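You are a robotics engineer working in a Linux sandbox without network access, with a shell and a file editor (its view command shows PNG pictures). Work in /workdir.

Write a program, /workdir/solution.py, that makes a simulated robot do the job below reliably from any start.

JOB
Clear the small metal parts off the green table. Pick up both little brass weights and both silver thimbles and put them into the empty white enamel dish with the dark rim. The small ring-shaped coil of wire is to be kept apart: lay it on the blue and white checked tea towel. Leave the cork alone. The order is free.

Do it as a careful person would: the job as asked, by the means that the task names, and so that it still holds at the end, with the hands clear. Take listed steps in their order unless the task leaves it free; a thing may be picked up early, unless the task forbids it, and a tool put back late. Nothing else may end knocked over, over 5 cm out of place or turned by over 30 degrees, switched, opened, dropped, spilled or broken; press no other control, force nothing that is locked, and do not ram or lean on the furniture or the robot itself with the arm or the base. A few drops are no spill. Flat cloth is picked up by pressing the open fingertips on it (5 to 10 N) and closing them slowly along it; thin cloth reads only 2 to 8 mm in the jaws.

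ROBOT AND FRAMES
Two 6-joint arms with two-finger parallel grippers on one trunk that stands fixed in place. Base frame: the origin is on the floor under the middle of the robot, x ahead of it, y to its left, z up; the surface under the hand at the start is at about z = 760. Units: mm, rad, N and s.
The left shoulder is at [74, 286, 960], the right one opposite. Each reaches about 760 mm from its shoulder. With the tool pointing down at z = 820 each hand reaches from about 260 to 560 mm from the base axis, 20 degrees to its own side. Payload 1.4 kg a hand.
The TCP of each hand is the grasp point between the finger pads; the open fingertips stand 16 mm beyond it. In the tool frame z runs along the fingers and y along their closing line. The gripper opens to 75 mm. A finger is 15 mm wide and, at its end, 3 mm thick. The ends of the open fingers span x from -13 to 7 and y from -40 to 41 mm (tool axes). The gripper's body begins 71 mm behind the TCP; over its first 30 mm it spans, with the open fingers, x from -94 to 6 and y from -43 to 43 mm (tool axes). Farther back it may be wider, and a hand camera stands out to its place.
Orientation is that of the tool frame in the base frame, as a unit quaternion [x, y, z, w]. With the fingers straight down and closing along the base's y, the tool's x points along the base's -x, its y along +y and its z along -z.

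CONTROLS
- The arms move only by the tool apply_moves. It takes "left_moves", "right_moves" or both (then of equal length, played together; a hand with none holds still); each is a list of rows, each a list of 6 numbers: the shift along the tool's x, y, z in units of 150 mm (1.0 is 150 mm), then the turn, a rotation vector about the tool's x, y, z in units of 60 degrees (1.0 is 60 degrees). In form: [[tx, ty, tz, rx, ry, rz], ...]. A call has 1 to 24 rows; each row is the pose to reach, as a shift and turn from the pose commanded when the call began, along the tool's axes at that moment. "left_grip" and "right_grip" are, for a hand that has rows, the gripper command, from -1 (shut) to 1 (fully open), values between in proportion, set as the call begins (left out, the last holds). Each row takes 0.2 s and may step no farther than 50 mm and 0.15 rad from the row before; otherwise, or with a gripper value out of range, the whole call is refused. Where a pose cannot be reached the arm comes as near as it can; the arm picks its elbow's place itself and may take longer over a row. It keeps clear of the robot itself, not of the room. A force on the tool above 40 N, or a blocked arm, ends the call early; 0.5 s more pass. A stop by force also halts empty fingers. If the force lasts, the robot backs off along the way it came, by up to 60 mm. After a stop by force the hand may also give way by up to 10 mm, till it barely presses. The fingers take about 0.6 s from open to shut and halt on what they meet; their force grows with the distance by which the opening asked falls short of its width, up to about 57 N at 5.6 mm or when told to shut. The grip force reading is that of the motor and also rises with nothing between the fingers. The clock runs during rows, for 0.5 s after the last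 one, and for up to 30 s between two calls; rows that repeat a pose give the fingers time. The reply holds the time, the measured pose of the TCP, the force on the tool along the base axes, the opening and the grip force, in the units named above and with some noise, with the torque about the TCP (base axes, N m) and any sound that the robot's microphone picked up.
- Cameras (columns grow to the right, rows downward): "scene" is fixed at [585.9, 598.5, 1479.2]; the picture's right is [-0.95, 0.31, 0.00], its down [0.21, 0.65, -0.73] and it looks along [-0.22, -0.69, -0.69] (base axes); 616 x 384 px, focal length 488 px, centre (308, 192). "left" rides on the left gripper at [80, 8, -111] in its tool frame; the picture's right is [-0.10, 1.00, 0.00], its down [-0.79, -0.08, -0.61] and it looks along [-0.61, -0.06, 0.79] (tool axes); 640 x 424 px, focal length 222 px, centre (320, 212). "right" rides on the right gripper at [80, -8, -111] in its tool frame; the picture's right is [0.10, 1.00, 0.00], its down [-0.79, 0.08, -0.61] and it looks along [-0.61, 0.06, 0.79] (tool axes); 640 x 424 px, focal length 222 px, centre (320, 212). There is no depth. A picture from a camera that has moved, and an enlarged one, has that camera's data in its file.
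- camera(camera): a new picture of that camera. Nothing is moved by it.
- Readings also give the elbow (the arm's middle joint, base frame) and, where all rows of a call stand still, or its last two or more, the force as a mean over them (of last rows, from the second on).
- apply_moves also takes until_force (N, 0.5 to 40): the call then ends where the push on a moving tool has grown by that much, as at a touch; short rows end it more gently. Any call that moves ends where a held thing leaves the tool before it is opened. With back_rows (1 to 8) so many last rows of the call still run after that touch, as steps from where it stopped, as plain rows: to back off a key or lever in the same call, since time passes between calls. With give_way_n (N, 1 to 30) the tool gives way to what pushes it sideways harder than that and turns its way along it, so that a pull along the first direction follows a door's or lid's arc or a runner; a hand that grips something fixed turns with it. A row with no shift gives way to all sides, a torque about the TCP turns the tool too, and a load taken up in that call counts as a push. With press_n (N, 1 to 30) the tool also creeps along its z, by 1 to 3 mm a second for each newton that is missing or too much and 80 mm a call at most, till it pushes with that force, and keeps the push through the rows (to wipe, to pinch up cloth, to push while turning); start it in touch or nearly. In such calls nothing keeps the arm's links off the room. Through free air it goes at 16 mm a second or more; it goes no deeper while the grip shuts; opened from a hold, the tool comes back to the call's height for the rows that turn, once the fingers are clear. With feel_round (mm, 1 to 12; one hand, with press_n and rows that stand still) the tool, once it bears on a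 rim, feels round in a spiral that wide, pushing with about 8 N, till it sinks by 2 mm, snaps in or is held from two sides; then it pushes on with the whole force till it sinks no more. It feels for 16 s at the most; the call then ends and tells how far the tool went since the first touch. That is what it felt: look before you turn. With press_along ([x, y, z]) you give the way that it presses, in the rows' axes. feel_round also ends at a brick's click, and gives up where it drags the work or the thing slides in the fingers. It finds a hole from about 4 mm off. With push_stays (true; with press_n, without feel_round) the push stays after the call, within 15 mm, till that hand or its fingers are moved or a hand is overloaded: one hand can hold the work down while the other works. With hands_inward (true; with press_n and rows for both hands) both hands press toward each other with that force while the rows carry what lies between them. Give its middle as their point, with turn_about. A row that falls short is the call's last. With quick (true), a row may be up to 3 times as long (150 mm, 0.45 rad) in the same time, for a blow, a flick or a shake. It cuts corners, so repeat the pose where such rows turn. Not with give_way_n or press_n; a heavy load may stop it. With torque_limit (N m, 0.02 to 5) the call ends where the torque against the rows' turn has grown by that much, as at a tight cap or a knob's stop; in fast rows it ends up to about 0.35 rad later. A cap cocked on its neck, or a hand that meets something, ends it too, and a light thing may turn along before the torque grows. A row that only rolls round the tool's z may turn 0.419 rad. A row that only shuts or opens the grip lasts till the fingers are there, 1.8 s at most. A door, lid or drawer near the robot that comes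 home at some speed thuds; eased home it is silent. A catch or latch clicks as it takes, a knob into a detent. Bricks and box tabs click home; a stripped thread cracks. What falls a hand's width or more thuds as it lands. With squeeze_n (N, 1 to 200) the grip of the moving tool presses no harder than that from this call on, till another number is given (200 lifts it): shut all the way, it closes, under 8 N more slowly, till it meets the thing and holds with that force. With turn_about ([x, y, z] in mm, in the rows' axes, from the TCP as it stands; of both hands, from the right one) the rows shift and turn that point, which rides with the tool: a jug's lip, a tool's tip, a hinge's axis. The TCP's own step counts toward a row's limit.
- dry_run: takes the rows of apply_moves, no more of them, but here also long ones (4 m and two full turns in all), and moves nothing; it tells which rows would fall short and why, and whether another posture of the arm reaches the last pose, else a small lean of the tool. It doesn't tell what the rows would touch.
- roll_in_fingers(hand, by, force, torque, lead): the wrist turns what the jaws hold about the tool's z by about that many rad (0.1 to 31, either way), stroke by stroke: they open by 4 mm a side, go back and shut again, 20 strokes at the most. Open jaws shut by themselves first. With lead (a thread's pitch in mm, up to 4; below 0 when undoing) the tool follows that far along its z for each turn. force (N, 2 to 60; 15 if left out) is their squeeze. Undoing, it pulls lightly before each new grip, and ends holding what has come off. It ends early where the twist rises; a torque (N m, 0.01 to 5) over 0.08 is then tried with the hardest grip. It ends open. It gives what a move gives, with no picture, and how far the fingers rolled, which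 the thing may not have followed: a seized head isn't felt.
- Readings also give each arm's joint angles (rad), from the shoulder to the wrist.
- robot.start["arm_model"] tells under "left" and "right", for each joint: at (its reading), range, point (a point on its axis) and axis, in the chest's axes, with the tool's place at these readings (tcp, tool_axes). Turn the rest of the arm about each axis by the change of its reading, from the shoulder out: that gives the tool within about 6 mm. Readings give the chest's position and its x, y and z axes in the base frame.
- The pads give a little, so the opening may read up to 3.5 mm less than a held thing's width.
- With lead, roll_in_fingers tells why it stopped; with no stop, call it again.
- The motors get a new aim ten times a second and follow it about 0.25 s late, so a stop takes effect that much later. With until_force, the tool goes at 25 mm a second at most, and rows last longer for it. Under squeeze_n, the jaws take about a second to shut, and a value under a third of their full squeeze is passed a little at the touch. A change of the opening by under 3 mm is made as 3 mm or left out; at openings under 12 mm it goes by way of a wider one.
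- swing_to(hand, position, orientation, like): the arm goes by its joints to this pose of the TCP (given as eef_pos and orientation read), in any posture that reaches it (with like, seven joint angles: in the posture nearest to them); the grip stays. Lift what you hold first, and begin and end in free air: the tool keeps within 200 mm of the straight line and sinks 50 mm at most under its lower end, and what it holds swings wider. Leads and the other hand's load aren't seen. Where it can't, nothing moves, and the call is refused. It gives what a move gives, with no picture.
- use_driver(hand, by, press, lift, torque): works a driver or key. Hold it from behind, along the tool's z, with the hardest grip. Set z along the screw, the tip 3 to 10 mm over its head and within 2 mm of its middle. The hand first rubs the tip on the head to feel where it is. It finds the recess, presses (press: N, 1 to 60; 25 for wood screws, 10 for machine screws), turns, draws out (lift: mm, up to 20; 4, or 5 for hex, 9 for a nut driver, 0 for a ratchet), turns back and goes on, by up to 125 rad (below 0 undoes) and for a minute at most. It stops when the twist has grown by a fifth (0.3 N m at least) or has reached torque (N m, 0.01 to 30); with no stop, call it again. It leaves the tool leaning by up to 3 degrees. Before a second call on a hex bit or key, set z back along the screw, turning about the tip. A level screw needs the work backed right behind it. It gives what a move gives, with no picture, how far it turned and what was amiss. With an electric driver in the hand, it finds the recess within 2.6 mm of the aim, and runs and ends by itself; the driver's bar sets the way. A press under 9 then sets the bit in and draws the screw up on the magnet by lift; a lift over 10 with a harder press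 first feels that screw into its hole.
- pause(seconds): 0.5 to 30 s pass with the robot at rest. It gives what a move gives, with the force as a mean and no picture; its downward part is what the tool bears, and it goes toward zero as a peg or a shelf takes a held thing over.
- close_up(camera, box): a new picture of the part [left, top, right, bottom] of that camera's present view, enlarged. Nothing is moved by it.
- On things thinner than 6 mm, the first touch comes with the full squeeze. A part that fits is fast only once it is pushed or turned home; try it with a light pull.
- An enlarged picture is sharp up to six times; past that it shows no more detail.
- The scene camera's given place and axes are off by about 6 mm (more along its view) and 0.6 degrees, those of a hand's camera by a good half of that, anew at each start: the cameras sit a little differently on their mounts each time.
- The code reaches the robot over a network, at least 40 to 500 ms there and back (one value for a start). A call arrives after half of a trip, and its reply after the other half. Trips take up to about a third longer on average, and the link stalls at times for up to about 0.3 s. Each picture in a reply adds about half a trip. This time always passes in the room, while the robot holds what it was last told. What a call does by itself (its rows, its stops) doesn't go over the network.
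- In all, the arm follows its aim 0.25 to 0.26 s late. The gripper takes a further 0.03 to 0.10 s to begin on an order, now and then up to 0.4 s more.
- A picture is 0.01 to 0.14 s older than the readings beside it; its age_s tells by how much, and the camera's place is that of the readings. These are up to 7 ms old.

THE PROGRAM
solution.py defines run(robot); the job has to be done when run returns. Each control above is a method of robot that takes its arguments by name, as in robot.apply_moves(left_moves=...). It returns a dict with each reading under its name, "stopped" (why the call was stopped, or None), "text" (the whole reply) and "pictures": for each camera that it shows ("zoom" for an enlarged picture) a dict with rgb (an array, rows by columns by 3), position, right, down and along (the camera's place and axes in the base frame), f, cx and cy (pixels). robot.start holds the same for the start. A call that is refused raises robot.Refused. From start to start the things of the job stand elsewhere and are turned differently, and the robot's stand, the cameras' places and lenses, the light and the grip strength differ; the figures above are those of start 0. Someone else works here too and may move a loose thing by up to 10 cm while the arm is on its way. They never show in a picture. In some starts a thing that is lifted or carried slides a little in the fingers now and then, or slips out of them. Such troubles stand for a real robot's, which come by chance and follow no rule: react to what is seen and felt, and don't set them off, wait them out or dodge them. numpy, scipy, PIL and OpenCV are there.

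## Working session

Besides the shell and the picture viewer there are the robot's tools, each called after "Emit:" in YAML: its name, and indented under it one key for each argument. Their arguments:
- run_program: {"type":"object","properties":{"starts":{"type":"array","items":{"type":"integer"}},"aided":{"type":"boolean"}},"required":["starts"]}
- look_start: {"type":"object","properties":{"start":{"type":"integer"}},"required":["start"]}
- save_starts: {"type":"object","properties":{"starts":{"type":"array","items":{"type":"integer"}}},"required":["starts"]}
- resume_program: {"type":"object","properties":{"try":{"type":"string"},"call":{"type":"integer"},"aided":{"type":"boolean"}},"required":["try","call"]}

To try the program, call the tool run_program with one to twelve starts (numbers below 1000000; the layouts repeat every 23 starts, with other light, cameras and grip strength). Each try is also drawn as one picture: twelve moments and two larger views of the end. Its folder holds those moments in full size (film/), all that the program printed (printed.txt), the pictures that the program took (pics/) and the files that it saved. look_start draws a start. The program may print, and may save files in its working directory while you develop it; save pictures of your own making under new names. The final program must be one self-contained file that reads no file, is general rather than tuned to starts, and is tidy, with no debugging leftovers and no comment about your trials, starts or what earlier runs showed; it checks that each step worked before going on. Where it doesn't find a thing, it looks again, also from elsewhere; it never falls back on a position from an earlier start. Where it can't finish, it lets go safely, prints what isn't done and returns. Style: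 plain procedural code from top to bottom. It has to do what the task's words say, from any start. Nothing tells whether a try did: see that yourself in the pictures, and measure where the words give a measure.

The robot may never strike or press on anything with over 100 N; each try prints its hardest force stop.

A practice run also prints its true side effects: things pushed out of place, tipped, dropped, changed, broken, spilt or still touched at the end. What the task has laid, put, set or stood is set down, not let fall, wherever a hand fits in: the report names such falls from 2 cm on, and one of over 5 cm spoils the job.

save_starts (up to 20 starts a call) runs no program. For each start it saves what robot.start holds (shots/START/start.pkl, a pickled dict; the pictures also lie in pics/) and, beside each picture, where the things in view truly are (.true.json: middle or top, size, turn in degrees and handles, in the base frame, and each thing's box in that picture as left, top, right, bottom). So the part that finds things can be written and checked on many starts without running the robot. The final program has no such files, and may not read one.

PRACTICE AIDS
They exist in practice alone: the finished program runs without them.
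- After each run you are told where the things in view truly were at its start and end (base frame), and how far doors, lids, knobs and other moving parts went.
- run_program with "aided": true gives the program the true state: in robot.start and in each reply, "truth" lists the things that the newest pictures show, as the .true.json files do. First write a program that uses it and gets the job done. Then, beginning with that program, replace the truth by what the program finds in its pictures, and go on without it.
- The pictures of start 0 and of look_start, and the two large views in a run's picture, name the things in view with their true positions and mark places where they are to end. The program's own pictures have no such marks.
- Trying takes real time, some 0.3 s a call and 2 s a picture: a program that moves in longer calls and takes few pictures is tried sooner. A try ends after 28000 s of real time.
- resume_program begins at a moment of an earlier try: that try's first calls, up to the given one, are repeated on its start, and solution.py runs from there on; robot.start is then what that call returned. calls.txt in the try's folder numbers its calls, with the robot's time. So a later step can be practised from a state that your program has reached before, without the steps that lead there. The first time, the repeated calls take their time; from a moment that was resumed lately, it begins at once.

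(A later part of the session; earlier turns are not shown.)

```bash
cd /workdir && sed -n 330,900p main.py
```

```text
    spans = np.linalg.norm(rays[:, None] - rays, axis=2)
    middle = rays[list(np.unravel_index(spans.argmax(), spans.shape))].sum(0)
    away = 2 * RIM_RADIUS / spans.max()
    circle = np.r_[eye + away * middle / np.linalg.norm(middle), 0, 0]
    if abs(circle[2] - rim_z) > 0.2 * away or distance(circle, SHOULDER) > REACH[-1] + 130:
        return circle[:3], circle[3:], 0

    def angles_and_gaps(circle):
        plane = np.c_[RIM_RADIUS * np.array([(1, 0), (0, 1), circle[3:]]), circle[:3] - eye]
        x, y, radius = np.linalg.solve(plane, rays.T)
        return np.arctan2(y, x), (np.hypot(x, y) - radius) * away

    def misfit(circle, tolerance):
        return np.r_[angles_and_gaps(circle)[1] / tolerance, (circle[2] - rim_z) / (3 + 0.04 * away), circle[3:] / 0.06]

    for loss in ("soft_l1", "cauchy"):
        angles = angles_and_gaps(circle)[0] - np.arctan2(middle[1], middle[0])
        foreshortening = max((eye[2] - circle[2]) / away, 0.2)
        tolerance = 0.016 * np.hypot(np.cos(angles) / foreshortening, np.sin(angles))
        circle = least_squares(misfit, circle, loss=loss, x_scale=(10, 10, 10, 0.05, 0.05), max_nfev=30, args=[tolerance]).x
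    errors = misfit(circle, tolerance)
    on_rim = np.abs(errors[:-3]) < 2.5
    covered = len(set(angles_and_gaps(circle)[0][on_rim] // (np.pi / 9))) / 18
    score = min(covered, on_rim.mean() + 0.1) - 0.15 * max(0, np.linalg.norm(errors[-3:]) - 2.5)
    return circle[:3], circle[3:], score


def find_dish(pic):
    """The dish as a white patch inside a dark rim, with its foot, its rim's slopes and a score; or None."""
    white = blur(pic["rgb"].min(2), 0.7)
    rim_darkness = (255 - widen(255 - pic["rgb"].max(2), 3)) / (widen(white, 3) + 1)
    hidden = widen(np.pad(hand_mask(pic)[1:-1, 1:-1], 1, constant_values=1), 2)
    fits = []
    for level in (80, 105, 130, 160, 190):
        for contour in cv2.findContours((white > level).astype(np.uint8), cv2.RETR_LIST, cv2.CHAIN_APPROX_NONE)[0]:
            hull = cv2.convexHull(contour)
            if -cv2.contourArea(contour, oriented=True) < max(0.004 * pic["f"] ** 2, 0.65 * cv2.contourArea(hull)):
                continue
            pixels = np.array([(column, row) for column, row in contour[::len(contour) // 150 + 1, 0].tolist()
                               if not hidden[row, column] and cv2.pointPolygonTest(hull, (column, row), True) < 2])
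            if len(pixels) >= 30 and np.median(rim_darkness[pixels[:, 1], pixels[:, 0]]) < 0.56:
                centre, slopes, score = fit_rim(pic, pixels + 0.5)
                fits.append({"foot": centre - RIM_HEIGHT * UP, "slopes": slopes, "score": score})
    return max((fit for fit in fits if fit["score"] > 0.6), key=lambda fit: fit["score"], default=None)


def find_towel(pic, centre, half, preferred, trust):
    """A spot on the checked towel, clear of its edges and of what stands on it, and the free radius there.

    The free circle may reach by trust into what the picture doesn't show. Its radius is 0 if there is no spot.
    """
    view = top_view(pic, centre, half, TABLE_Z, 1.0)
    red, green, blue = np.log(view["rgb"] + 8).transpose(2, 0, 1)
    checks = (blur((blue - green > 0.08) & (blue > np.log(90)) & view["seen"], 5) > 0.25).astype(np.uint8)
    beside_checks = (widen(checks, 14) > widen(checks, 6)) & view["seen"]
    if checks.sum() < 2000 or not beside_checks.any():
        return None, 0
    white = np.percentile(green[beside_checks], 70)
    warmth = np.median((red - green)[beside_checks & (green >= white)])
    plain_white = (green > white - 0.35) & (red - green > warmth - 0.06) & (steepness(view, green) < 0.025)
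    barred = view["seen"] & ~plain_white & (widen(checks, 4) == 0)

    def distance_to(mask):
        return cv2.distanceTransform((~mask).astype(np.uint8), cv2.DIST_L2, 5)

    room = np.minimum(distance_to(blur(barred, 2) > 0.35), distance_to(~np.pad(view["seen"][1:-1, 1:-1], 1)) + trust)
    free = (room > 55) & (distance_to(checks > 0) < 60)
    if not free.any():
        return None, 0
    spots, room = np.argwhere(free) + view["corner"], np.minimum(room[free], 85)
    best = (room - 0.15 * distance(spots.T, preferred)).argmax()
    return np.r_[spots[best], TABLE_Z], room[best]


# ---------------------------------------------------------------- the arm and its camera

def read_pose(arm):
    return np.array(arm["now"]["right_eef_pos"], float), Rotation.from_quat(arm["now"]["right_orientation"])


def lean_at(arm, place):
    """The turn from the hand's orientation as read to its true one, with the arm pointing at place."""
    return Rotation.from_rotvec(heading(place).apply(arm["lean"]), degrees=True)


def hand_turn(arm):
    position, turn = read_pose(arm)
    return lean_at(arm, position) * turn


def hand_position(arm):
    """The TCP as read, at the height that the wrist's lean gives it."""
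    position, turn = read_pose(arm)
    return position + WRIST_LENGTH * (hand_turn(arm).apply(UP) - turn.apply(UP)) * UP


def tilt_to_reach(arm, place):
    return np.interp(distance(place, SHOULDER) + 0.25 * (place[2] - TABLE_Z), REACH, REACH_TILT) - arm["lean"][1]


def row_for(arm, shift, turn):
    """A shift in base axes and a turn to the given true orientation, as one row in the tool's axes."""
    position, as_read = read_pose(arm)
    goal = as_read if turn is None else lean_at(arm, position + shift).inv() * turn
    return np.r_[as_read.inv().apply(shift) / 150, (as_read.inv() * goal).as_rotvec(degrees=True) / 60]


def shift_hand(arm, shift, turn=None, step=40, **options):
    """Shift the hand along a straight line; returns whether the move ran to its end."""
    row = row_for(arm, shift, turn)
    count = int(np.clip(np.ceil(max(np.linalg.norm(shift) / step, np.linalg.norm(row[3:]) / 0.12)), 1, 24))
    arm["now"] = arm["robot"].apply_moves(right_moves=[(row * (k + 1) / count).tolist() for k in range(count)], **options)
    return not arm["now"]["stopped"]


def move_to(arm, position, turn, step=40):
    """Move through free air, making up for the arm's lag; returns whether the hand got there."""
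    for _ in range(3):
        if not shift_hand(arm, position - hand_position(arm), turn, step):
            return False
        if np.linalg.norm(position - hand_position(arm)) < 6:
            break
    return np.linalg.norm(position - hand_position(arm)) < 20


def rise_to(arm, z):
    for _ in range(3):
        if hand_position(arm)[2] < z - 4:
            shift_hand(arm, raised(hand_position(arm), hand_turn(arm), z) - hand_position(arm), step=15)


def set_opening(arm, opening):
    """Open or shut the fingers where they are; returns the opening that they come to."""
    grip = float(np.clip(2 * opening / FULL_OPENING - 1, -1, 1))
    arm["now"] = arm["robot"].apply_moves(right_moves=[[0.0] * 6] * 4, right_grip=grip, squeeze_n=SQUEEZE)
    arm["holding"] = opening == 0 and arm["now"]["right_opening"] > 2
    return arm["now"]["right_opening"]


def still_holding(arm):
    if arm["now"]["stopped"]:
        arm["now"] = arm["robot"].pause(seconds=1)
    arm["holding"] = arm["holding"] and arm["now"]["right_opening"] > 2
    return arm["holding"]


def touch_down(arm, goal):
    """Steer down to goal in short steps, and press lightly on what the hand meets; returns its height over goal."""
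    start_z, behind = hand_position(arm)[2], 0
    for _ in range(16):
        before = hand_position(arm)
        height, miss = before[2] - goal[2], (goal - before)[:2]
        step = np.clip(height / 4, 5, 10)
        aside = 0.7 * miss.clip(-10, 10) * (np.linalg.norm(miss) > 1.5 and behind < 4)
        # At first the joints' friction has to be taken up, and a hand that stays behind is no sign of a touch.
        if height < 9 or behind > (9 if start_z - before[2] > 3 else 22) or not shift_hand(arm, np.r_[aside, -step]):
            break
        sunk = before[2] - hand_position(arm)[2]
        behind = behind + step - max(sunk, 0) if sunk < step / 3 else 0
    if not arm["now"]["stopped"]:
        rows = int(np.clip((hand_position(arm)[2] - goal[2]) / 3 + 9, 8, 24))
        arm["now"] = arm["robot"].apply_moves(right_moves=[[0.0] * 6] * rows, press_n=3,
                                              press_along=read_pose(arm)[1].inv().apply(-UP).tolist())
        shift_hand(arm, 3 * UP)
    return hand_position(arm)[2] - goal[2]


def can_reach(arm, position, turn):
    """Whether the arm can take this pose, a little lower, and at carrying height with some reach to spare."""
    shifts = (heading(position).apply((12, 0, CARRY_HEIGHT)), -10 * UP)
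    rows = [row_for(arm, position + shift - hand_position(arm), turn).tolist() for shift in shifts]
    return "would fall short" not in arm["robot"].dry_run(right_moves=rows)["text"]


def look(arm, pixel=None, zoom=1):
    """A picture from the hand's camera, whole or enlarged about a pixel, with the camera's place corrected."""
    if zoom == 1:
        pic = dict(arm["robot"].camera(camera="right")["pictures"]["right"])
    else:
        size = np.array(arm["lens"]["rgb"].shape[1::-1])
        corner = np.clip(pixel - size / zoom / 2, 0, size - size / zoom)
        box = np.r_[corner, corner + size / zoom].astype(int).tolist()
        pic = dict(arm["robot"].close_up(camera="right", box=box)["pictures"]["zoom"])
    position, turn = read_pose(arm)
    lean = lean_at(arm, position)
    pic["position"] = hand_position(arm) + lean.apply(pic["position"] - position + turn.apply(arm["camera shift"]))
    pic["right"], pic["down"], pic["along"] = lean.apply(camera_axes(pic))
    pic["hand"] = (hand_position(arm), hand_turn(arm), arm["now"]["right_opening"], arm["holding"])
    return pic


def look_at(arm, place, zoom):
    start = arm["robot"].start
    in_tool = hand_turn(arm).inv().apply(place + 10 * UP - hand_position(arm))
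    as_at_start = start["right_eef_pos"] + Rotation.from_quat(start["right_orientation"]).apply(in_tool)
    return look(arm, project(arm["lens"], as_at_start), zoom)


def calibrate_camera(arm):
    if not arm["camera shift"].any():
        fingertips = hand_position(arm) + hand_turn(arm).apply((0, 0, 4)) - 10 * UP
        shift = camera_shift(look_at(arm, fingertips, 3))
        if shift is not None:
            arm["camera shift"] = shift


def sight_dish(arm):
    """A whole picture and the dish in it, or None. The first good sight of the level rim tells the hand's lean."""
    pic = look(arm)
    dish = find_dish(pic)
    if dish is None or dish["score"] < 0.82 or arm["lean"].any():
        return pic, dish
    slope_x, slope_y = np.degrees(dish["slopes"])
    arm["lean"] = heading(hand_position(arm)).inv().apply((-slope_y, slope_x, 0))
    pic = look(arm)
    return pic, find_dish(pic)


def park_left_arm(robot):
    for position, yaw, tilt in PARKING:
        try:
            robot.swing_to(hand="left", position=list(position), orientation=tool_turn(yaw, tilt).as_quat().tolist())
            return
        except robot.Refused:
            continue


# ---------------------------------------------------------------- choosing a pose

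def obstacles(things, dish):
    """What the hand must keep clear of, as upright rings: (place, radius, half the wall's width, height)."""
    rings = [] if dish is None else [(dish, RIM_RADIUS - 2, 7, RIM_HEIGHT)]
    for thing in things:
        pieces = SHAPES[thing["kind"]]
        radius, top = max(end[0] for end in pieces[0]), pieces[-1][1][1] + 2
        if thing["kind"] == "coil":
            rings.append((thing["foot"], radius - 2, 4, top))
        else:
            rings.append((thing["foot"], 0, radius if thing["axis"][2] else top / 2, top))
    return rings


def clearance(position, turn, opening, rings):
    """The least gap between the hand and the rings, or between its camera and the table."""
    faces = np.stack([finger_sections(opening, side) for side in (-1, 1)], axis=1)
    faces = np.linspace(faces[:, :, :2], faces[:, :, 2:], 4, axis=1)
    fingers = position + turn.apply(np.linspace(faces[:-1], faces[1:], 4).reshape(-1, 3))
    camera = position + turn.apply(CAMERA_BOX) - 10 * UP
    points = np.vstack([fingers, camera]).T
    gaps = [np.maximum(np.abs(distance(points, place) - radius) - width, points[2] - place[2] - height).min()
            for place, radius, width, height in rings]
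    return min(gaps + [camera[:, 2].min() - TABLE_Z])


def turns_at(arm, foot, swerves, tilts):
    """Ways to hold the tool at foot, as (swerve from the arm's own heading, tilt, turn)."""
    for swerve in swerves:
        least = np.degrees(np.arctan2(np.tan(np.radians(tilt_to_reach(arm, foot))), np.cos(np.radians(swerve))))
        for tilt in sorted({max(least, tilt) for tilt in tilts}):
            if tilt <= REACH_TILT[-1]:
                yield swerve, tilt, tool_turn(bearing(foot) + swerve, tilt)


def best_reachable(arm, options):
    """Of options (merit, foot, turn), the foot and turn of the best one that the arm can take; or None."""
    for _, foot, turn in sorted(options, key=lambda option: -option[0])[:20]:
        if can_reach(arm, grasp_position(foot, turn), turn):
            return foot, turn
    return None


def in_dish(job, thing):
    return job["dish"] is not None and distance(thing["foot"], job["dish"]) < RIM_RADIUS - 8


def placed_parts(job):
    return [dict(part, foot=job["dish"] + part["offset"]) for part in job["placed"]]


def open_width(job, thing):
    return FULL_OPENING if thing["kind"] == "coil" else 34 if in_dish(job, thing) else 44


def plan_pick(arm, job, thing, others):
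    """The turn for a pick: fingers clear of the neighbours, and closing across a thing that lies on its side."""
    foot, opening, rings = thing["foot"], open_width(job, thing), obstacles(others + placed_parts(job), job["dish"])
    liked = max(5, tilt_to_reach(arm, job["towel"]) - 8) if thing["kind"] == "coil" else 12
    options = [(min(clearance(grasp_position(foot, turn), turn, opening, rings), 16) - 0.05 * abs(swerve)
                - 0.15 * abs(tilt - liked) - 10 * abs(turn.apply((0, 1, 0)) @ thing["axis"]), foot, turn)
               for swerve, tilt, turn in turns_at(arm, foot, range(-90, 91, 15), (0, 12, liked))]
    plan = best_reachable(arm, options)
    return None if plan is None else plan[1]


def plan_dish_place(arm, job, others):
    """A free place on the dish's floor and the turn to set a part down there; or None."""
    dish, options = job["dish"], []
    inside = placed_parts(job)
    rings = obstacles(inside + others, dish)
    for rank, slot in enumerate(SLOTS):
        foot = dish + heading(dish).apply((*slot, DISH_FLOOR))
        free = min([distance(foot, part["foot"]) - 20 for part in inside], default=np.inf)
        for swerve, _, turn in turns_at(arm, foot, range(-40, 41, 20), (12,)):
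            room = clearance(grasp_position(foot, turn), turn, arm["now"]["right_opening"] + 12, rings)
            options.append((min(free, room, 6) - 0.6 * rank - 0.06 * abs(swerve), foot, turn))
    return best_reachable(arm, options)


# ---------------------------------------------------------------- the steps of the job

def same_sort(a, b):
    return a["kind"] == b["kind"] or (a["kind"] in DISH_PARTS and b["kind"] in DISH_PARTS)


def strays_in_dish(job, pic, kind):
    """The parts of this kind's metal that lie in the dish where none was set down."""
    def same_metal(parts):
        return [part for part in parts if (part["kind"] == "thimble") == (kind == "thimble")]

    return [part for part in same_metal(find_in_dish(pic, job["dish"]))
            if all(distance(part["foot"], placed["foot"]) > 14 for placed in same_metal(placed_parts(job)))]


def find_again(arm, job, thing, zoom, half):
    """Look for a thing from close by; returns it as now seen, or None, and the other things around."""
    pic = look_at(arm, thing["foot"], zoom)
    seen = [other for other in find_things(pic, thing["foot"], half) if other["kind"] == "coil" or not in_dish(job, other)]
    if thing.get("slipped") and thing["kind"] in DISH_PARTS and distance(thing["foot"], job["dish"]) < half:
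        seen += strays_in_dish(job, pic, thing["kind"])
    likely = [other for other in seen
              if same_sort(thing, other) and other["score"] > 0.47 + distance(thing["foot"], other["foot"]) / 700]
    found = min(likely, key=lambda other: distance(thing["foot"], other["foot"]) - 100 * other["score"], default=None)
    return found and {**thing, **found}, [other for other in seen if other is not found and other["score"] > 0.55]


def update_dish(arm, job):
    """Look for the dish near its last place; returns how far it has shifted, or None if it doesn't show."""
    _, dish = sight_dish(arm)
    if dish is None or distance(dish["foot"], job["dish"]) > 180:
        return None
    shifted, job["dish"] = dish["foot"] - job["dish"], dish["foot"]
    return shifted


def straddle(arm, job, thing, turn):
    """Stand the open fingers on the table on both sides of the thing; returns whether it is well between them."""
    for tries_left in (3, 2, 1, 0):
        goal = grasp_position(thing["foot"], turn)
        height = touch_down(arm, goal)
        on_table = height < 11
        pic = look_at(arm, thing["foot"], 3 if thing["kind"] == "coil" else 4)
        if on_table:
            pic["position"] = pic["position"] - height * UP
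            pic["hand"] = (pic["hand"][0] - height * UP, *pic["hand"][1:])
        view = dish_view(pic, job["dish"]) if in_dish(job, thing) else part_view(pic, thing["foot"], 50)
        thing = match_outline(view, thing["kind"], thing["foot"], thing["axis"], 18)
        if thing["score"] < 0.38:
            return False
        miss = (grasp_position(thing["foot"], turn) - hand_position(arm))[:2]
        closing = turn.apply((0, 1, 0))[:2]
        along, across = abs(miss @ (closing[1], -closing[0])), abs(miss @ closing)
        if on_table and along < (4 if tries_left > 1 else 6) and across < (5 if tries_left > 1 else 7):
            return True
        rise_to(arm, goal[2] + max(height, 0) + 28)
    return False


def pick_up(arm, job, thing, others):
    """Close in on a thing by sight and lift it; returns where it stood, or None if the hand stays empty."""
    for _ in range(3):
        turn = plan_pick(arm, job, thing, others)
        if turn is None:
            return None
        move_to(arm, raised(grasp_position(thing["foot"], turn), turn, TABLE_Z + 117), turn)
        if job["dish"] is not None and distance(thing["foot"], job["dish"]) < 220:
            update_dish(arm, job)
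        found, others = find_again(arm, job, thing, 2, 130)
        if found is None:
            job["empty places"].append(thing["foot"])
            return None
        thing, turn = found, plan_pick(arm, job, found, others)
        if turn is None or not move_to(arm, grasp_position(thing["foot"], turn) + 52 * UP, turn, step=25):
            continue
        set_opening(arm, open_width(job, thing))
        found, _ = find_again(arm, job, thing, 3, 55)
        if found is None or distance(found["foot"], thing["foot"]) > 25:
            continue
        thing = found
        if straddle(arm, job, thing, turn):
            narrowest, widest = (44, 60) if thing["kind"] == "coil" else (8, 29)
            if narrowest < set_opening(arm, 0) < widest:
                rise_to(arm, grasp_position(thing["foot"], turn)[2] + CARRY_HEIGHT)
                if still_holding(arm):
                    return thing
            set_opening(arm, open_width(job, thing))
        rise_to(arm, TABLE_Z + 100)
    return None


def carry_over(arm, foot, turn):
    """Bring the held thing to the carrying height over foot; returns whether it got there."""
    above = grasp_position(foot, turn) + CARRY_HEIGHT * UP
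    rise_to(arm, above[2])
    arrived = still_holding(arm) and move_to(arm, above, turn, step=25)
    return still_holding(arm) and arrived


def let_go(arm):
    shift_hand(arm, 3 * UP)
    set_opening(arm, arm["now"]["right_opening"] + 13)
    rise_to(arm, TABLE_Z + 110)


def put_in_dish(arm, job, part, others):
    """Set the held part down on the dish's floor and see that it is there; returns whether it was set down."""
    for tries_left in range(6, -1, -1):
        plan = plan_dish_place(arm, job, others)
        if plan is None or not still_holding(arm):
            break
        foot, turn = plan
        if not carry_over(arm, foot, turn):
            continue
        shifted = update_dish(arm, job)
        if shifted is None:
            rise_to(arm, TABLE_Z + 190)
            update_dish(arm, job)
        if shifted is None or np.linalg.norm(shifted) > 15:
            continue
        foot = foot + shifted
        height = touch_down(arm, grasp_position(foot, turn))
        if not still_holding(arm):
            break
        job["placed"].append(dict(part, axis=UP, offset=foot - job["dish"]))
        if height < (10 if tries_left > 2 else 20):
            let_go(arm)
            update_dish(arm, job)
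            foot = placed_parts(job)[-1]["foot"]
            seen = identify(dish_view(look_at(arm, foot, 3), job["dish"]), foot, 14, DISH_PARTS)
            if seen["score"] > 0.35:
                job["placed"][-1]["offset"] = seen["foot"] - job["dish"]
                job["parts done"] += 1
            return True
    return False


def lay_on_towel(arm, job):
    """Lay the held coil on a free stretch of the towel and see that it is there; returns whether it was laid."""
    held_tilt = np.degrees(np.arccos(-hand_turn(arm).apply(UP)[2]))
    job["coil done"] = False
    for _ in range(5):
        spot = job["towel"]
        turn = tool_turn(bearing(spot), max(tilt_to_reach(arm, spot), held_tilt))
        if not still_holding(arm) or not carry_over(arm, spot, turn):
            continue
        better, room = find_towel(look(arm), spot, 200, spot, 85)
        if not room:
            rise_to(arm, TABLE_Z + 180)
            better, room = find_towel(look(arm), spot, 250, SHOULDER, 30)
            job["towel"] = better if room else spot
            continue
        job["towel"] = better
        if distance(better, spot) < 20 and touch_down(arm, grasp_position(better, turn)) < 15 and still_holding(arm):
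            let_go(arm)
            seen = match_outline(part_view(look_at(arm, better, 2), better, 70), "coil", better, UP, 30)
            job["coil done"] = seen["score"] > 0.4 and distance(seen["foot"], better) < room - 30
            return True
    return False


def put_back(arm, thing):
    """Set a thing that could not be delivered down where it was taken."""
    plan = best_reachable(arm, [(tilt, thing["foot"], turn) for _, tilt, turn in turns_at(arm, thing["foot"], (0,), (0, 12))])
    if plan is not None:
        carry_over(arm, *plan)
    touch_down(arm, np.r_[hand_position(arm)[:2], TABLE_Z + FINGER[0][0]])
    let_go(arm)


def deliver(arm, job, thing, others):
    """Pick a thing up and set it down where it belongs. What slips out on the way is picked up anew."""
    for _ in range(3):
        thing = pick_up(arm, job, thing, others)
        if thing is None:
            return
        others[:] = [other for other in others if distance(other["foot"], thing["foot"]) > 20]
        if lay_on_towel(arm, job) if thing["kind"] == "coil" else put_in_dish(arm, job, thing, others):
            return
        if still_holding(arm):
            put_back(arm, thing)
            return
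        thing = dict(thing, foot=np.r_[hand_position(arm)[:2], TABLE_Z], slipped=True)
        rise_to(arm, TABLE_Z + 100)


def survey(arm, job, lookouts):
    """Look over the table from these poses; notes the dish and the towel, and returns the things seen."""
    things, dishes, spots = [], [], []
    set_opening(arm, FULL_OPENING)
    for position, yaw, tilt in lookouts:
        move_to(arm, np.array(position, float), tool_turn(yaw, tilt))
        calibrate_camera(arm)
        whole, dish = sight_dish(arm)
        dishes += [dish] if dish else []
        spots.append(find_towel(whole, hand_position(arm) + (130, 130, 0), 350, SHOULDER, 20))
        for pixel in ((180, 106), (460, 106)):
            tile = look(arm, np.array(pixel), 2)
            ray = rays_through(whole, pixel)[0]
            seen = find_things(tile, tile["position"] + ray * (TABLE_Z - tile["position"][2]) / ray[2], 240)
            things += [thing for thing in seen if not (dish and distance(thing["foot"], dish["foot"]) < RIM_RADIUS)]
    if dishes:
        job["dish"] = max(dishes, key=lambda dish: dish["score"])["foot"]
    spot, room = max(spots, key=lambda found: found[1])
    if room and not job["coil done"]:
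        job["towel"] = spot
    return distinct([thing for thing in things if not in_dish(job, thing)], 25)


def count_in_dish(arm, job):
    """Look into the dish from above and note what lies in it."""
    for tilt in range(0, REACH_TILT[-1], 3):
        turn = tool_turn(bearing(job["dish"]), tilt)
        lookout = job["dish"] - turn.apply((25, 0, 170))
        if tilt >= tilt_to_reach(arm, lookout):
            break
    move_to(arm, lookout, turn)
    if update_dish(arm, job) is not None:
        parts = find_in_dish(look_at(arm, job["dish"], 3), job["dish"])
        if len(parts) >= job["parts done"]:
            job["parts done"] = len(parts)
            job["placed"] = [dict(part, offset=part["foot"] - job["dish"]) for part in parts]


def left_to_do(job, things):
    """Which of the things seen to fetch: the farthest first, as they lie under the hand at the dish, and the coil last."""
    def sure(thing):
        return thing["score"] > 0.68

    things = [thing for thing in things if sure(thing) or all(distance(thing["foot"], place) > 40 for place in job["empty places"])]
    parts = [thing for thing in things if thing["kind"] in DISH_PARTS and job["dish"] is not None]
    parts = [part for rank, part in enumerate(parts) if sure(part) or rank < PARTS_WANTED - job["parts done"]]
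    coils = [thing for thing in things if thing["kind"] == "coil" and job["towel"] is not None]
    if job["coil done"]:
        coils = [coil for coil in coils if sure(coil) and distance(coil["foot"], job["towel"]) > 80]
    return sorted(parts, key=lambda part: -distance(part["foot"], SHOULDER)) + coils[:1]


def unfinished(job):
    missing = PARTS_WANTED - job["parts done"]
    return ([f"{missing} of the weights and thimbles not seen in the dish"] * (missing > 0)
            + ["the coil not seen on the towel"] * (not job["coil done"]))


def clear_table(arm, job):
    for _ in range(ROUNDS):
        things = survey(arm, job, LOOKOUTS)
        if job["dish"] is not None and job["placed"]:
            count_in_dish(arm, job)
        if unfinished(job) and not left_to_do(job, things):
            things = survey(arm, job, MORE_LOOKOUTS)
        waiting = left_to_do(job, things)
        if not waiting:
            return
        while waiting:
            deliver(arm, job, waiting.pop(0), waiting)
            rise_to(arm, TABLE_Z + 100)


def run(robot):
    arm = {"robot": robot, "now": robot.start, "lens": robot.start["pictures"]["right"],
           "camera shift": np.zeros(3), "lean": np.zeros(3), "holding": False}
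    job = {"dish": None, "towel": None, "placed": [], "parts done": 0, "coil done": False, "empty places": []}
```

```bash
cd /workdir && sed -n 900,915p main.py && cat devtail.py && ls runs | tail -30
```

```text
    job = {"dish": None, "towel": None, "placed": [], "parts done": 0, "coil done": False, "empty places": []}
    park_left_arm(robot)
    try:
        clear_table(arm, job)
    except robot.Refused as refusal:
        print("The robot refused a move:", refusal)
        if arm["holding"]:
            touch_down(arm, np.r_[hand_position(arm)[:2], TABLE_Z + FINGER[0][0]])
            let_go(arm)
    rise_to(arm, TABLE_Z + 170)
    for gap in unfinished(job):
        print("Not done:", gap)


# ======== development recorder ========
import pickle as _pk, traceback as _tb, time as _tm
_run=run
def _f(x):
    if isinstance(x,Rotation):
        z=x.apply(UP); y=x.apply((0,1,0)); return f"Y{np.degrees(np.arctan2(-y[0],y[1])):.0f}T{np.degrees(np.arccos(np.clip(-z[2],-1,1))):.0f}"
    if isinstance(x,dict):
        if 'kind' in x: return f"<{x['kind']} {_f(x['foot'][:2])} {x['score']:.2f}{'' if x['axis'][2]==1 else ' ax'+str(x['axis'].round(1))}>"
        return ''
    if isinstance(x,np.ndarray): return '('+','.join(f'{v:.0f}' for v in x.ravel()[:4])+')'
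    if isinstance(x,(list,tuple)): return '['+' '.join(_f(v) for v in x)+']'
    if isinstance(x,(float,np.floating)): return f'{x:.2f}'
    return str(x)
def run(robot):
    out=open('notes.txt','w'); log=[]; S={'n':0,'stack':[],'now':robot.start,'rep':None}
    def say(*a): print(' '*len(S['stack'])+f"#{S['n']}",*a,file=out,flush=True)
    class P:
        Refused=robot.Refused; start=robot.start
        def __getattr__(s,name):
            def call(**k):
                r=getattr(robot,name)(**k); S['n']+=1; S['rep']=r
                if 'right_eef_pos' in r and name in('apply_moves','pause','swing_to'):
                    S['mf']=max(S.get('mf',(0,)),(round(float(np.linalg.norm(r['right_ft_force']))),S['n'],round(r['right_joint angles'][3],2)))
                    if S['stack'] and 'touch_down' in S['stack']: S.setdefault('td',[]).append(np.round(np.array(r['right_eef_pos'])-S['now']['right_eef_pos'],1)[2])
                    S['now']=r
                if r.get('stopped') or (name!='dry_run' and 'out of reach' in r['text']): say('STOP',name,r['stopped'],[l[:160] for l in r['text'].split('\n') if 'reach' in l or 'stop' in l or 'sound' in l])
                if name=='dry_run' and 'fall short' in r['text']: say('dry',r['text'][:100].replace('\n',' '))
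                return r
            return call
    def wrap(name,quiet=False):
        fn=globals()[name]
        def w(*a,**k):
            if name in('pick_up','put_in_dish','lay_on_towel','survey','count_in_dish','put_back'): say('>>',name,' '.join(_f(x) for x in a if not isinstance(x,list)))
            S['stack'].append(name); S['td']=[]
            try: r=fn(*a,**k)
            finally: S['stack'].pop()
            if name=='look':
                p=dict(r); p['rgb']=cv2.imencode('.png',p['rgb'])[1]; p['hand']=(p['hand'][0],p['hand'][1].as_quat(),*p['hand'][2:]); p.update(n=S['n'],stack=list(S['stack']),truth=S['rep'].get('truth')); log.append(p)
            elif name=='match_outline':
                if S['stack'][-1] in('straddle','lay_on_towel'): say(name,_f(r),'hand',_f(np.array(S['now']['right_eef_pos'])))
            elif name=='identify':
                if S['stack'][-1]=='put_in_dish': say(name,_f(r))
            elif name=='touch_down': say(name,_f(a[1]),'->',_f(r),'off',(np.array(S['now']['right_eef_pos'])-a[1])[:2].round(1),' '.join(f'{-v:.1f}' for v in S['td']))
            elif name=='move_to':
                if not r: say('move_to FAILED',_f(a[1]),_f(a[2]),_f(np.array(S['now']['right_eef_pos'])))
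            elif name=='set_opening':
                if a[1]==0: say('grip',r)
            elif name=='sight_dish':
                if S.get('lean') is not a[0]['lean'] or S['stack'][-1]=='survey': say('dish',r[1] and (r[1]['foot'].round(),round(r[1]['score'],2)),'lean',a[0]['lean'].round(1)); S['lean']=a[0]['lean']
            elif not quiet: say(name,'->',_f(r))
            return r
        globals()[name]=w
    for n in 'sight_dish look match_outline identify touch_down move_to set_opening camera_shift find_again update_dish find_towel find_in_dish plan_pick plan_dish_place straddle pick_up survey left_to_do'.split(): wrap(n)
    for n in 'put_in_dish lay_on_towel count_in_dish put_back find_things'.split(): wrap(n,True)
    try: _run(P())
    except Exception: say(_tb.format_exc()); print(_tb.format_exc()[-600:])
    say('END clock',S['now']['clock'],'cpu',round(_tm.process_time()),'max force',S['mf'])
    _pk.dump(log,open('looks.pkl','wb'))
006_start9
007_start12
007_start17
007_start20
007_start3
007_start31
007_start33
007_start39
007_start5
008_start22
008_start4
009_start0
010_start0
011_start12
011_start20
011_start22
011_start3
011_start39
011_start5
012_start39
013_start39
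014_start39
015_start39
016_start39
017_start12
017_start20
017_start22
017_start3
017_start39
017_start46
```

```bash
cd /workdir && cut -c1-220 runs/017_start39/notes.txt | head -120
```

```text
#1 >> survey  
 #4 camera_shift -> None
 #6 dish (array([ 581., -161.,  763.]), 1.0) lean [-2.8  5.5  0. ]
 #6 find_towel -> [(407,88,760) 64.54]
 #10 camera_shift -> (4,1,1)
 #11 dish None lean [-2.8  5.5  0. ]
 #11 find_towel -> [(352,96,760) 68.91]
 #15 dish None lean [-2.8  5.5  0. ]
 #15 find_towel -> [(392,90,760) 85.00]
#17 survey -> [<small weight (240,-82) 1.02> <thimble (251,-122) 0.82> <thimble (453,-129) 0.81> <coil (376,-96) 0.77> <large weight (255,-190) 0.76> <thimble (285,47) 0.46 ax[-1.  0.  0.]>]
#17 left_to_do -> [<thimble (453,-129) 0.81> <small weight (240,-82) 1.02> <thimble (251,-122) 0.82> <large weight (255,-190) 0.76> <coil (376,-96) 0.77>]
#17 left_to_do -> [<thimble (453,-129) 0.81> <small weight (240,-82) 1.02> <thimble (251,-122) 0.82> <large weight (255,-190) 0.76> <coil (376,-96) 0.77>]
#17 >> pick_up   <thimble (453,-129) 0.81>
 #18 plan_pick -> Y68T12
 #20 update_dish -> (-8,-2,-8)
 #21 find_again -> [<thimble (443,-133) 0.80> [<coil (375,-80) 0.81>]]
 #22 plan_pick -> Y-6T12
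 #26 find_again -> [<thimble (446,-130) 0.77> []]
  #35 touch_down (445,-130,777) -> 0.65 off [0.9 0.5] 11.2 10.4 6.9 4.5 3.0 4.0 4.8 4.8 -0.4
  #36 match_outline <thimble (442,-128) 0.59> hand (446,-129,782)
  #46 touch_down (441,-128,777) -> 0.83 off [0.3 0.9] -0.8 2.7 6.7 4.8 4.8 4.4 6.6 -0.4
  #47 match_outline <thimble (442,-128) 0.58> hand (441,-127,782)
 #47 straddle -> True
 #48 grip 16.5
#50 pick_up -> <thimble (446,-130) 0.77>
#50 >> put_in_dish   <thimble (446,-130) 0.77>
 #51 plan_dish_place -> [(590,-178,759) Y13T17]
 #54 update_dish -> (8,3,2)
 #63 touch_down (596,-176,779) -> 1.38 off [ 1.2 -0.4] 10.3 8.5 6.5 10.4 4.2 2.9 10.5 3.0 -0.4
 #68 update_dish -> (1,2,2)
 #69 identify <thimble (600,-174) 0.78>
#69 >> pick_up   <small weight (240,-82) 1.02>
 #70 plan_pick -> Y80T12
 #72 find_again -> [<small weight (237,-83) 0.73> [<thimble (248,-125) 0.77> <coil (351,-80) 0.65>]]
 #73 plan_pick -> Y81T12
 #76 find_again -> [<small weight (236,-83) 0.89> [<thimble (247,-124) 0.83>]]
  #85 touch_down (236,-85,777) -> 0.38 off [-0.5  0.6] 10.1 9.8 8.8 7.5 4.5 5.2 4.6 5.9 -0.4
  #86 match_outline <small weight (237,-84) 0.72> hand (235,-84,784)
 #86 straddle -> True
 #87 grip 13.6
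#89 pick_up -> <small weight (236,-83) 0.89>
#89 >> put_in_dish   <small weight (236,-83) 0.89>
 #90 plan_dish_place -> [(589,-137,763) Y17T19]
 #92 update_dish -> (-3,2,-2)
 #103 touch_down (583,-136,779) -> 0.18 off [0.5 0.1] 2.1 9.5 16.9 4.6 7.4 2.4 6.1 4.0 3.7 6.6 -0.3
 #108 update_dish -> (1,2,1)
 #109 identify <small weight (590,-132) 0.91>
#109 >> pick_up   <thimble (251,-122) 0.82>
 #110 plan_pick -> Y43T12
 #113 find_again -> [<thimble (253,-125) 0.77> [<large weight (240,-178) 1.00>]]
  #114 dry right hand would fall short: row 2 (row 2: the arm would meet the robot's body; short by 9.0 mm and 
 #115 plan_pick -> Y57T12
 #118 find_again -> [<thimble (253,-127) 0.75> [<small weight (244,-174) 0.62>]]
  #126 touch_down (252,-128,777) -> -0.14 off [ 0.1 -0.4] 8.8 10.1 9.3 5.2 5.1 5.0 8.6 -0.4
  #127 match_outline <thimble (252,-129) 0.50> hand (252,-129,783)
 #127 straddle -> True
 #128 grip 16.2
#130 pick_up -> <thimble (253,-127) 0.75>
#130 >> put_in_dish   <thimble (253,-127) 0.75>
 #131 plan_dish_place -> [(570,-177,762) Y14T13]
 #134 update_dish -> (2,-3,-1)
 #144 touch_down (570,-181,778) -> 1.32 off [ 0.6 -0. ] 8.6 7.0 12.3 5.9 7.6 7.2 2.4 7.1 3.4 -0.3
 #149 update_dish -> (-3,-4,1)
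 #150 identify <thimble (569,-184) 0.63>
#150 >> pick_up   <large weight (255,-190) 0.76>
  #151 dry right hand would fall short: row 2 (row 2: the arm would meet the robot's body; short by 13.0 mm and
  #152 dry right hand would fall short: row 2 (row 2: the arm would meet the robot's body; short by 12.0 mm and
 #153 plan_pick -> Y44T12
 #155 find_again -> [<large weight (248,-181) 0.77> [<coil (358,-89) 0.69>]]
  #156 dry right hand would fall short: row 2 (row 2: the arm would meet the robot's body; short by 13.0 mm and
  #157 dry right hand would fall short: row 2 (row 2: the arm would meet the robot's body; short by 12.0 mm and
  #158 dry right hand would fall short: row 2 (row 2: the arm would meet the robot's body; short by 4.0 mm and 
  #159 dry right hand would fall short: row 2 (row 2: the arm would meet the robot's body; short by 9.0 mm and 
 #160 plan_pick -> Y62T12
 #163 find_again -> [<large weight (245,-182) 0.94> []]
  #172 touch_down (244,-183,777) -> -0.62 off [0.1 0.2] 9.0 9.8 8.5 7.1 4.6 5.2 5.5 5.1 -0.3
  #173 match_outline <large weight (245,-183) 0.76> hand (244,-183,783)
 #173 straddle -> True
 #174 grip 18.6
#176 pick_up -> <large weight (245,-182) 0.94>
#176 >> put_in_dish   <large weight (245,-182) 0.94>
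 #177 plan_dish_place -> [(559,-148,763) Y17T12]
 #181 update_dish -> (-3,3,-1)
 #190 touch_down (554,-146,779) -> 1.27 off [1.5 0.7] 8.7 9.3 7.0 7.7 5.7 4.8 5.1 5.6 -0.2
 #195 update_dish -> (-2,4,1)
 #196 identify <large weight (556,-143) 0.94>
#196 >> pick_up   <coil (376,-96) 0.77>
 #197 plan_pick -> Y33T5
 #200 update_dish -> (-11,-7,-1)
 #201 find_again -> [<coil (368,-76) 0.81> []]
 #202 plan_pick -> Y36T5
 #206 find_again -> [<coil (366,-73) 0.79> []]
  #214 touch_down (366,-73,777) -> 0.55 off [-0.5  0.5] 7.9 10.6 8.5 6.0 5.2 4.3 8.0 -0.3
  #215 match_outline <coil (364,-73) 0.68> hand (365,-72,780)
 #215 straddle -> True
 #216 grip 52.7
#218 pick_up -> <coil (366,-73) 0.79>
#218 >> lay_on_towel  
 #221 find_towel -> [(381,108,760) 78.69]
 #224 find_towel -> [(360,120,760) 84.98]
 #227 find_towel -> [(358,119,760) 85.00]
 #238 touch_down (357,117,777) -> 5.00 off [-0.   1.3] 6.7 11.2 6.9 2.7 11.0 2.0 2.5 1.3 5.1 1.5 -0.3
 #243 match_outline <coil (363,127) 0.77> hand (349,105,874)
#243 >> survey  
 #246 dish (array([ 572., -160.,  759.]), 1.0) lean [-2.8  5.5  0. ]
 #246 find_towel -> [None 0]
 #251 dish None lean [-2.8  5.5  0. ]
 #251 find_towel -> [(389,223,760) 73.10]
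 #255 dish None lean [-2.8  5.5  0. ]
 #255 find_towel -> [None 0]
#257 survey -> [<coil (374,114) 0.71> <coil (392,95) 0.71> <small weight (817,-270) 0.54 ax[-0.3 -1.   0. ]> <small weight (722,-111) 0.48 ax[0. 1. 0.]> <thimble (288,109) 0.45 ax[ 1.  -0.3  0. ]>]
#257 >> count_in_dish  
 #259 update_dish -> (1,4,-1)
 #260 find_in_dish -> [<large weight (556,-142) 0.94> <small weight (585,-134) 0.87> <thimble (589,-173) 0.61> <thimble (564,-178) 0.53>]
#260 left_to_do -> []
#261 END clock 331.7 cpu 73 max force (15, 133, 0.93)
```

```bash
cd /workdir && cat > summ.py <<'E'
import sys,re,glob
for pat in sys.argv[1:]:
  for d in sorted(glob.glob(pat)):
    try: L=open(d+'/notes.txt').read().split('\n')
    except: continue
    td=[re.search(r'-> (\S+)',l).group(1) for l in L if 'touch_down' in l]
    lean=[re.search(r'lean (\[.*\])',l).group(1) for l in L if ' lean ' in l and 'dish' in l]
    ids=[re.search(r'(\d\.\d\d)',l.split('identify')[1]).group(1) for l in L if 'identify' in l]
    mo=[re.search(r'\) (-?\d\.\d\d)',l).group(1) for l in L if 'match_outline' in l]
    cs=[l.split('->')[1].strip() for l in L if 'camera_shift' in l]
    print(d.split('/')[-1],'picks',sum('>> pick_up' in l for l in L),'surveys',sum('>> survey' in l for l in L),'lean',lean[-1] if lean else None,'cam',cs[-1] if cs else None)
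    print('   td',' '.join(f'{float(x):.0f}' for x in td),'| id',' '.join(ids),'| mo',' '.join(mo),'| grip',' '.join(l.split()[-1] for l in L if ' grip ' in l))
    for l in L:
        if re.search(r'STOP|FAILED|-> None|-> False|put_back|find_in_dish|END|Traceback|Error|find_again -> \[None',l) and 'camera_shift' not in l: print('   ',l.strip()[:200])
E
python summ.py 'runs/017*'
```

```text
017_start12 picks 5 surveys 2 lean [1.3 6.1 0. ] cam (-2,1,2)
   td -2 0 -2 1 -2 -1 -1 1 -2 1 | id 0.81 0.70 0.88 0.89 | mo 0.55 0.51 0.83 0.74 0.65 0.74 | grip 16.4 16.4 13.6 18.8 52.8
    #186 update_dish -> None
    #243 find_in_dish -> [<large weight (557,-31) 0.90> <small weight (574,-61) 0.85> <thimble (598,-51) 0.68> <thimble (579,-15) 0.48>]
    #246 END clock 293.1 cpu 59 max force (16, 119, 0.92)
017_start20 picks 5 surveys 2 lean [-0.  -2.5  0. ] cam (-1,3,-2)
   td -0 1 -1 1 -0 2 -0 1 1 1 4 | id 0.78 0.79 0.76 0.50 | mo 0.52 0.67 0.80 0.59 0.71 0.70 0.77 | grip 16.4 18.8 13.6 16.8 52.8
    #254 find_in_dish -> [<large weight (699,-148) 0.87> <small weight (688,-112) 0.84> <thimble (672,-133) 0.53> <thimble (699,-127) 0.48>]
    #256 END clock 331.2 cpu 62 max force (15, 171, 0.91)
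017_start22 picks 5 surveys 2 lean [-2.1 -3.3  0. ] cam (1,-3,1)
   td -0 2 -0 3 -0 3 -1 2 -0 2 | id 0.77 0.84 0.73 0.67 | mo 0.55 0.84 0.83 0.60 0.61 0.75 | grip 16.5 13.5 18.6 16.5 52.8
    #186 update_dish -> None
    #242 find_in_dish -> [<large weight (654,-119) 0.85> <small weight (661,-90) 0.82>]
    #244 END clock 289.4 cpu 61 max force (15, 84, 0.89)
017_start3 picks 5 surveys 2 lean [-1.2  3.1  0. ] cam (1,2,3)
   td -1 3 -1 2 -0 2 -0 2 -0 5 | id 0.81 0.79 0.87 0.91 | mo 0.54 0.55 0.73 0.61 0.72 0.73 | grip 16.4 16.4 13.3 18.7 52.6
    #19 update_dish -> None
    #104 find_again -> [None []]
    #254 find_in_dish -> [<large weight (625,-178) 0.92> <small weight (628,-214) 0.88> <thimble (658,-204) 0.71> <thimble (652,-169) 0.58>]
    #257 END clock 323.3 cpu 52 max force (15, 79, 0.9)
017_start39 picks 5 surveys 2 lean [-2.8  5.5  0. ] cam (4,1,1)
   td 1 1 1 0 0 -0 1 -1 1 1 5 | id 0.78 0.91 0.63 0.94 | mo 0.59 0.58 0.72 0.50 0.76 0.68 0.77 | grip 16.5 13.6 16.2 18.6 52.7
    #260 find_in_dish -> [<large weight (556,-142) 0.94> <small weight (585,-134) 0.87> <thimble (589,-173) 0.61> <thimble (564,-178) 0.53>]
    #261 END clock 331.7 cpu 73 max force (15, 133, 0.93)
017_start46 picks 5 surveys 2 lean [-1.4  0.1  0. ] cam (-1,4,-0)
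   td -3 3 -0 2 -1 1 -1 1 0 4 | id 0.80 0.92 0.71 0.86 | mo 0.53 0.85 0.50 0.84 0.60 0.76 | grip 15.2 18.8 16.5 13.5 52.8
    #233 find_in_dish -> [<large weight (625,-118) 0.94> <small weight (592,-128) 0.87> <thimble (638,-152) 0.69> <thimble (603,-163) 0.66>]
    #236 END clock 350.2 cpu 74 max force (14, 198, 0.96)
```

```bash
cd /workdir && cat v1.py lk.py && python v1.py runs/017_start22 242 241 && python -c "
from PIL import Image; print(Image.open('my/s1.png').size)"
```

```text
from lk import *
import sys
d=sys.argv[1]; ns=[int(a) for a in sys.argv[2:]]
L=looks(d); ims=[]
for p in L:
    if p['n'] in ns:
        im=cv2.resize(bgr(p),(640,424)); cv2.putText(im,f"#{p['n']} {p['stack'][-1] if p['stack'] else ''} {np.round(p['hand'][0])}",(5,18),0,0.55,(0,255,255),2); ims.append(im)
while len(ims)%3: ims.append(np.zeros_like(ims[0]))
cv2.imwrite('my/s1.png',np.vstack([np.hstack(ims[i:i+3]) for i in range(0,len(ims),3)]))
from main import *; from mont import mont; import pickle,glob,re,time
from ds import draw,crop,aim,NM
def looks(d):
    L=pickle.load(open(d+'/looks.pkl','rb'))
    for p in L:
        p['rgb']=cv2.imdecode(p['rgb'],1); h=p['hand']; p['hand']=(h[0],Rotation.from_quat(h[1]),*h[2:])
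    return L
def bgr(p): return p['rgb'][...,::-1].copy()
def mark(p,pts,im,col=(0,0,255)):
    for u in project(p,np.atleast_2d(pts)): cv2.circle(im,np.rint(u).astype(int).tolist(),3,col,-1)
    return im
(1920, 424)
```

View /workdir/my/s1.png

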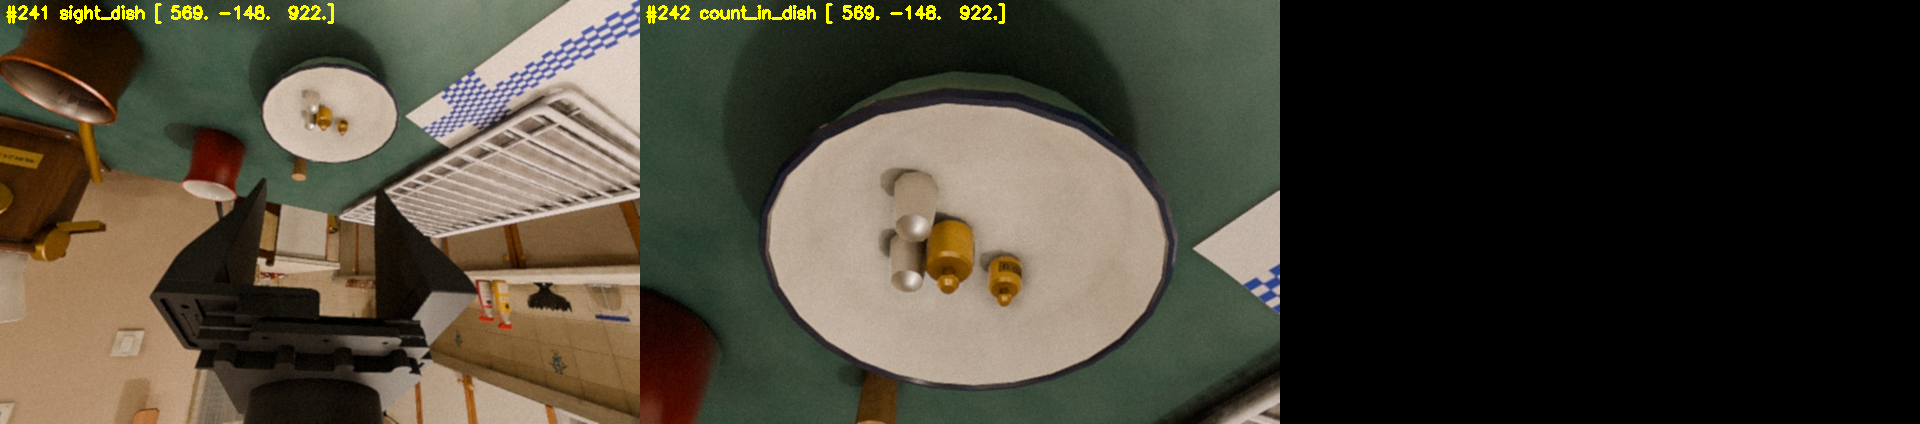

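```bash
cd /workdir && cut -c1-200 runs/017_start22/notes.txt | grep -v dry | sed -n 8,110p
```

```text
 #16 dish None lean [-2.1 -3.3  0. ]
 #16 find_towel -> [(444,81,760) 85.00]
#18 survey -> [<large weight (346,-81) 0.93> <thimble (350,-194) 0.79> <small weight (399,-156) 0.79> <coil (504,-90) 0.75> <thimble (435,-267) 0.66>]
#18 left_to_do -> [<thimble (435,-267) 0.66> <small weight (399,-156) 0.79> <large weight (346,-81) 0.93> <thimble (350,-194) 0.79> <coil (504,-90) 0.75>]
#18 left_to_do -> [<thimble (435,-267) 0.66> <small weight (399,-156) 0.79> <large weight (346,-81) 0.93> <thimble (350,-194) 0.79> <coil (504,-90) 0.75>]
#18 >> pick_up   <thimble (435,-267) 0.66>
 #19 plan_pick -> Y5T12
 #22 find_again -> [<thimble (438,-257) 0.67> [<thimble (364,-184) 0.76> <small weight (412,-146) 0.71>]]
 #23 plan_pick -> Y7T12
 #27 find_again -> [<thimble (437,-255) 0.62> []]
  #35 touch_down (435,-255,777) -> -0.25 off [0.7 1.1] 7.5 10.6 7.6 5.9 5.1 5.9 6.9 -0.2
  #36 match_outline <thimble (434,-255) 0.55> hand (436,-254,774)
 #36 straddle -> True
 #37 grip 16.5
#39 pick_up -> <thimble (437,-255) 0.62>
#39 >> put_in_dish   <thimble (437,-255) 0.62>
 #40 plan_dish_place -> [(659,-139,767) Y15T42]
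 #44 update_dish -> (3,12,-5)
 #54 touch_down (657,-129,779) -> 1.88 off [6.7 1.7] 8.1 9.1 9.5 10.7 6.9 5.8 6.3 5.7 3.4 -0.2
 #59 update_dish -> (-3,-3,1)
 #60 identify <thimble (670,-126) 0.77>
#60 >> pick_up   <small weight (399,-156) 0.79>
 #61 plan_pick -> Y23T12
 #63 find_again -> [<small weight (404,-146) 0.83> [<large weight (351,-73) 0.79> <thimble (355,-185) 0.75>]]
 #64 plan_pick -> Y24T12
 #69 find_again -> [<small weight (404,-147) 0.89> []]
  #77 touch_down (402,-148,777) -> -0.49 off [0.5 0.3] 5.2 9.6 8.2 7.1 5.2 5.4 9.4 -0.1
  #78 match_outline <small weight (403,-148) 0.84> hand (402,-148,774)
 #78 straddle -> True
 #79 grip 13.5
#81 pick_up -> <small weight (404,-147) 0.89>
#81 >> put_in_dish   <small weight (404,-147) 0.89>
 #82 plan_dish_place -> [(649,-94,764) Y19T42]
 #86 update_dish -> (1,-1,-3)
 #96 touch_down (645,-97,778) -> 3.03 off [7.4 3. ] 2.8 12.0 9.7 9.7 7.0 6.3 3.7 4.1 4.0 -0.1
 #101 update_dish -> (-3,-1,2)
 #102 identify <small weight (661,-89) 0.84 ax[1.  0.3 0. ]>
#102 >> pick_up   <large weight (346,-81) 0.93>
 #103 plan_pick -> Y37T12
 #106 find_again -> [<large weight (347,-78) 0.86> [<thimble (352,-191) 0.70>]]
 #107 plan_pick -> Y38T12
 #111 find_again -> [<large weight (346,-78) 0.95> []]
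  #119 touch_down (345,-79,777) -> -0.48 off [-0.7 -0.7] 9.0 9.9 8.1 6.1 5.2 5.6 9.1 -0.2
  #120 match_outline <large weight (345,-78) 0.83> hand (344,-80,774)
 #120 straddle -> True
 #121 grip 18.6
#123 pick_up -> <large weight (346,-78) 0.95>
#123 >> put_in_dish   <large weight (346,-78) 0.95>
 #124 plan_dish_place -> [(640,-118,763) Y-3T41]
 #127 update_dish -> (4,-0,0)
 #136 touch_down (638,-118,780) -> 3.43 off [7.1 1.9] 12.2 9.1 10.9 5.0 8.6 4.1 4.9 4.7 -0.0
 #141 update_dish -> (-3,2,2)
 #142 identify <small weight (653,-114) 0.73 ax[ 0.3 -1.   0. ]>
#142 >> pick_up   <thimble (350,-194) 0.79>
 #143 plan_pick -> Y20T12
 #145 find_again -> [<thimble (357,-189) 0.76> []]
 #146 plan_pick -> Y20T12
 #149 find_again -> [<thimble (356,-188) 0.70> []]
  #157 touch_down (354,-189,777) -> -0.51 off [ 0.6 -1.7] 11.0 10.3 8.2 7.4 5.0 5.7 8.4 -0.0
  #158 match_outline <thimble (354,-189) 0.60> hand (355,-190,774)
 #158 straddle -> True
 #159 grip 16.5
#161 pick_up -> <thimble (356,-188) 0.70>
#161 >> put_in_dish   <thimble (356,-188) 0.70>
 #162 plan_dish_place -> [(632,-139,765) Y-4T38]
 #166 update_dish -> (2,-2,-1)
 #175 touch_down (629,-140,781) -> 1.90 off [4.9 1. ] 8.3 7.9 11.5 8.8 5.9 5.8 5.6 5.5 -0.2
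 #180 update_dish -> (-3,-1,1)
 #181 identify <thimble (641,-139) 0.67>
#181 >> pick_up   <coil (504,-90) 0.75>
 #182 plan_pick -> Y10T17
 #186 update_dish -> None
 #187 find_again -> [<coil (498,-94) 0.76> []]
 #188 plan_pick -> Y25T17
 #191 find_again -> [<coil (501,-94) 0.73> []]
  #200 touch_down (498,-95,777) -> -0.25 off [1.2 0.7] 6.4 11.0 9.1 6.4 5.7 4.5 4.9 4.8 -0.1
  #201 match_outline <coil (499,-94) 0.61> hand (500,-94,774)
 #201 straddle -> True
 #202 grip 52.8
#204 pick_up -> <coil (501,-94) 0.73>
#204 >> lay_on_towel  
 #207 find_towel -> [(440,165,760) 84.95]
 #209 find_towel -> [(426,154,760) 75.77]
 #219 touch_down (423,150,777) -> 1.82 off [4.6 7.1] 21.1 6.5 4.1 2.0 4.4 0.4 3.2 6.4 6.2 -0.2
 #224 match_outline <coil (432,155) 0.75> hand (400,120,862)
#224 >> survey  
 #227 dish (array([ 636., -129.,  762.]), 1.0) lean [-2.1 -3.3  0. ]
 #227 find_towel -> [(404,86,760) 65.32]
 #232 dish None lean [-2.1 -3.3  0. ]
 #232 find_towel -> [(457,61,760) 68.71]
 #236 dish None lean [-2.1 -3.3  0. ]
 #236 find_towel -> [(409,68,760) 58.73]
#238 survey -> [<coil (452,156) 0.67> <thimble (356,79) 0.45 ax[ 1.  -0.3  0. ]>]
#238 >> count_in_dish  
 #241 update_dish -> (1,10,-1)
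 #242 find_in_dish -> [<large weight (654,-119) 0.85> <small weight (661,-90) 0.82>]
#242 left_to_do -> []
#244 END clock 289.4 cpu 61 max force (15, 84, 0.89)
```

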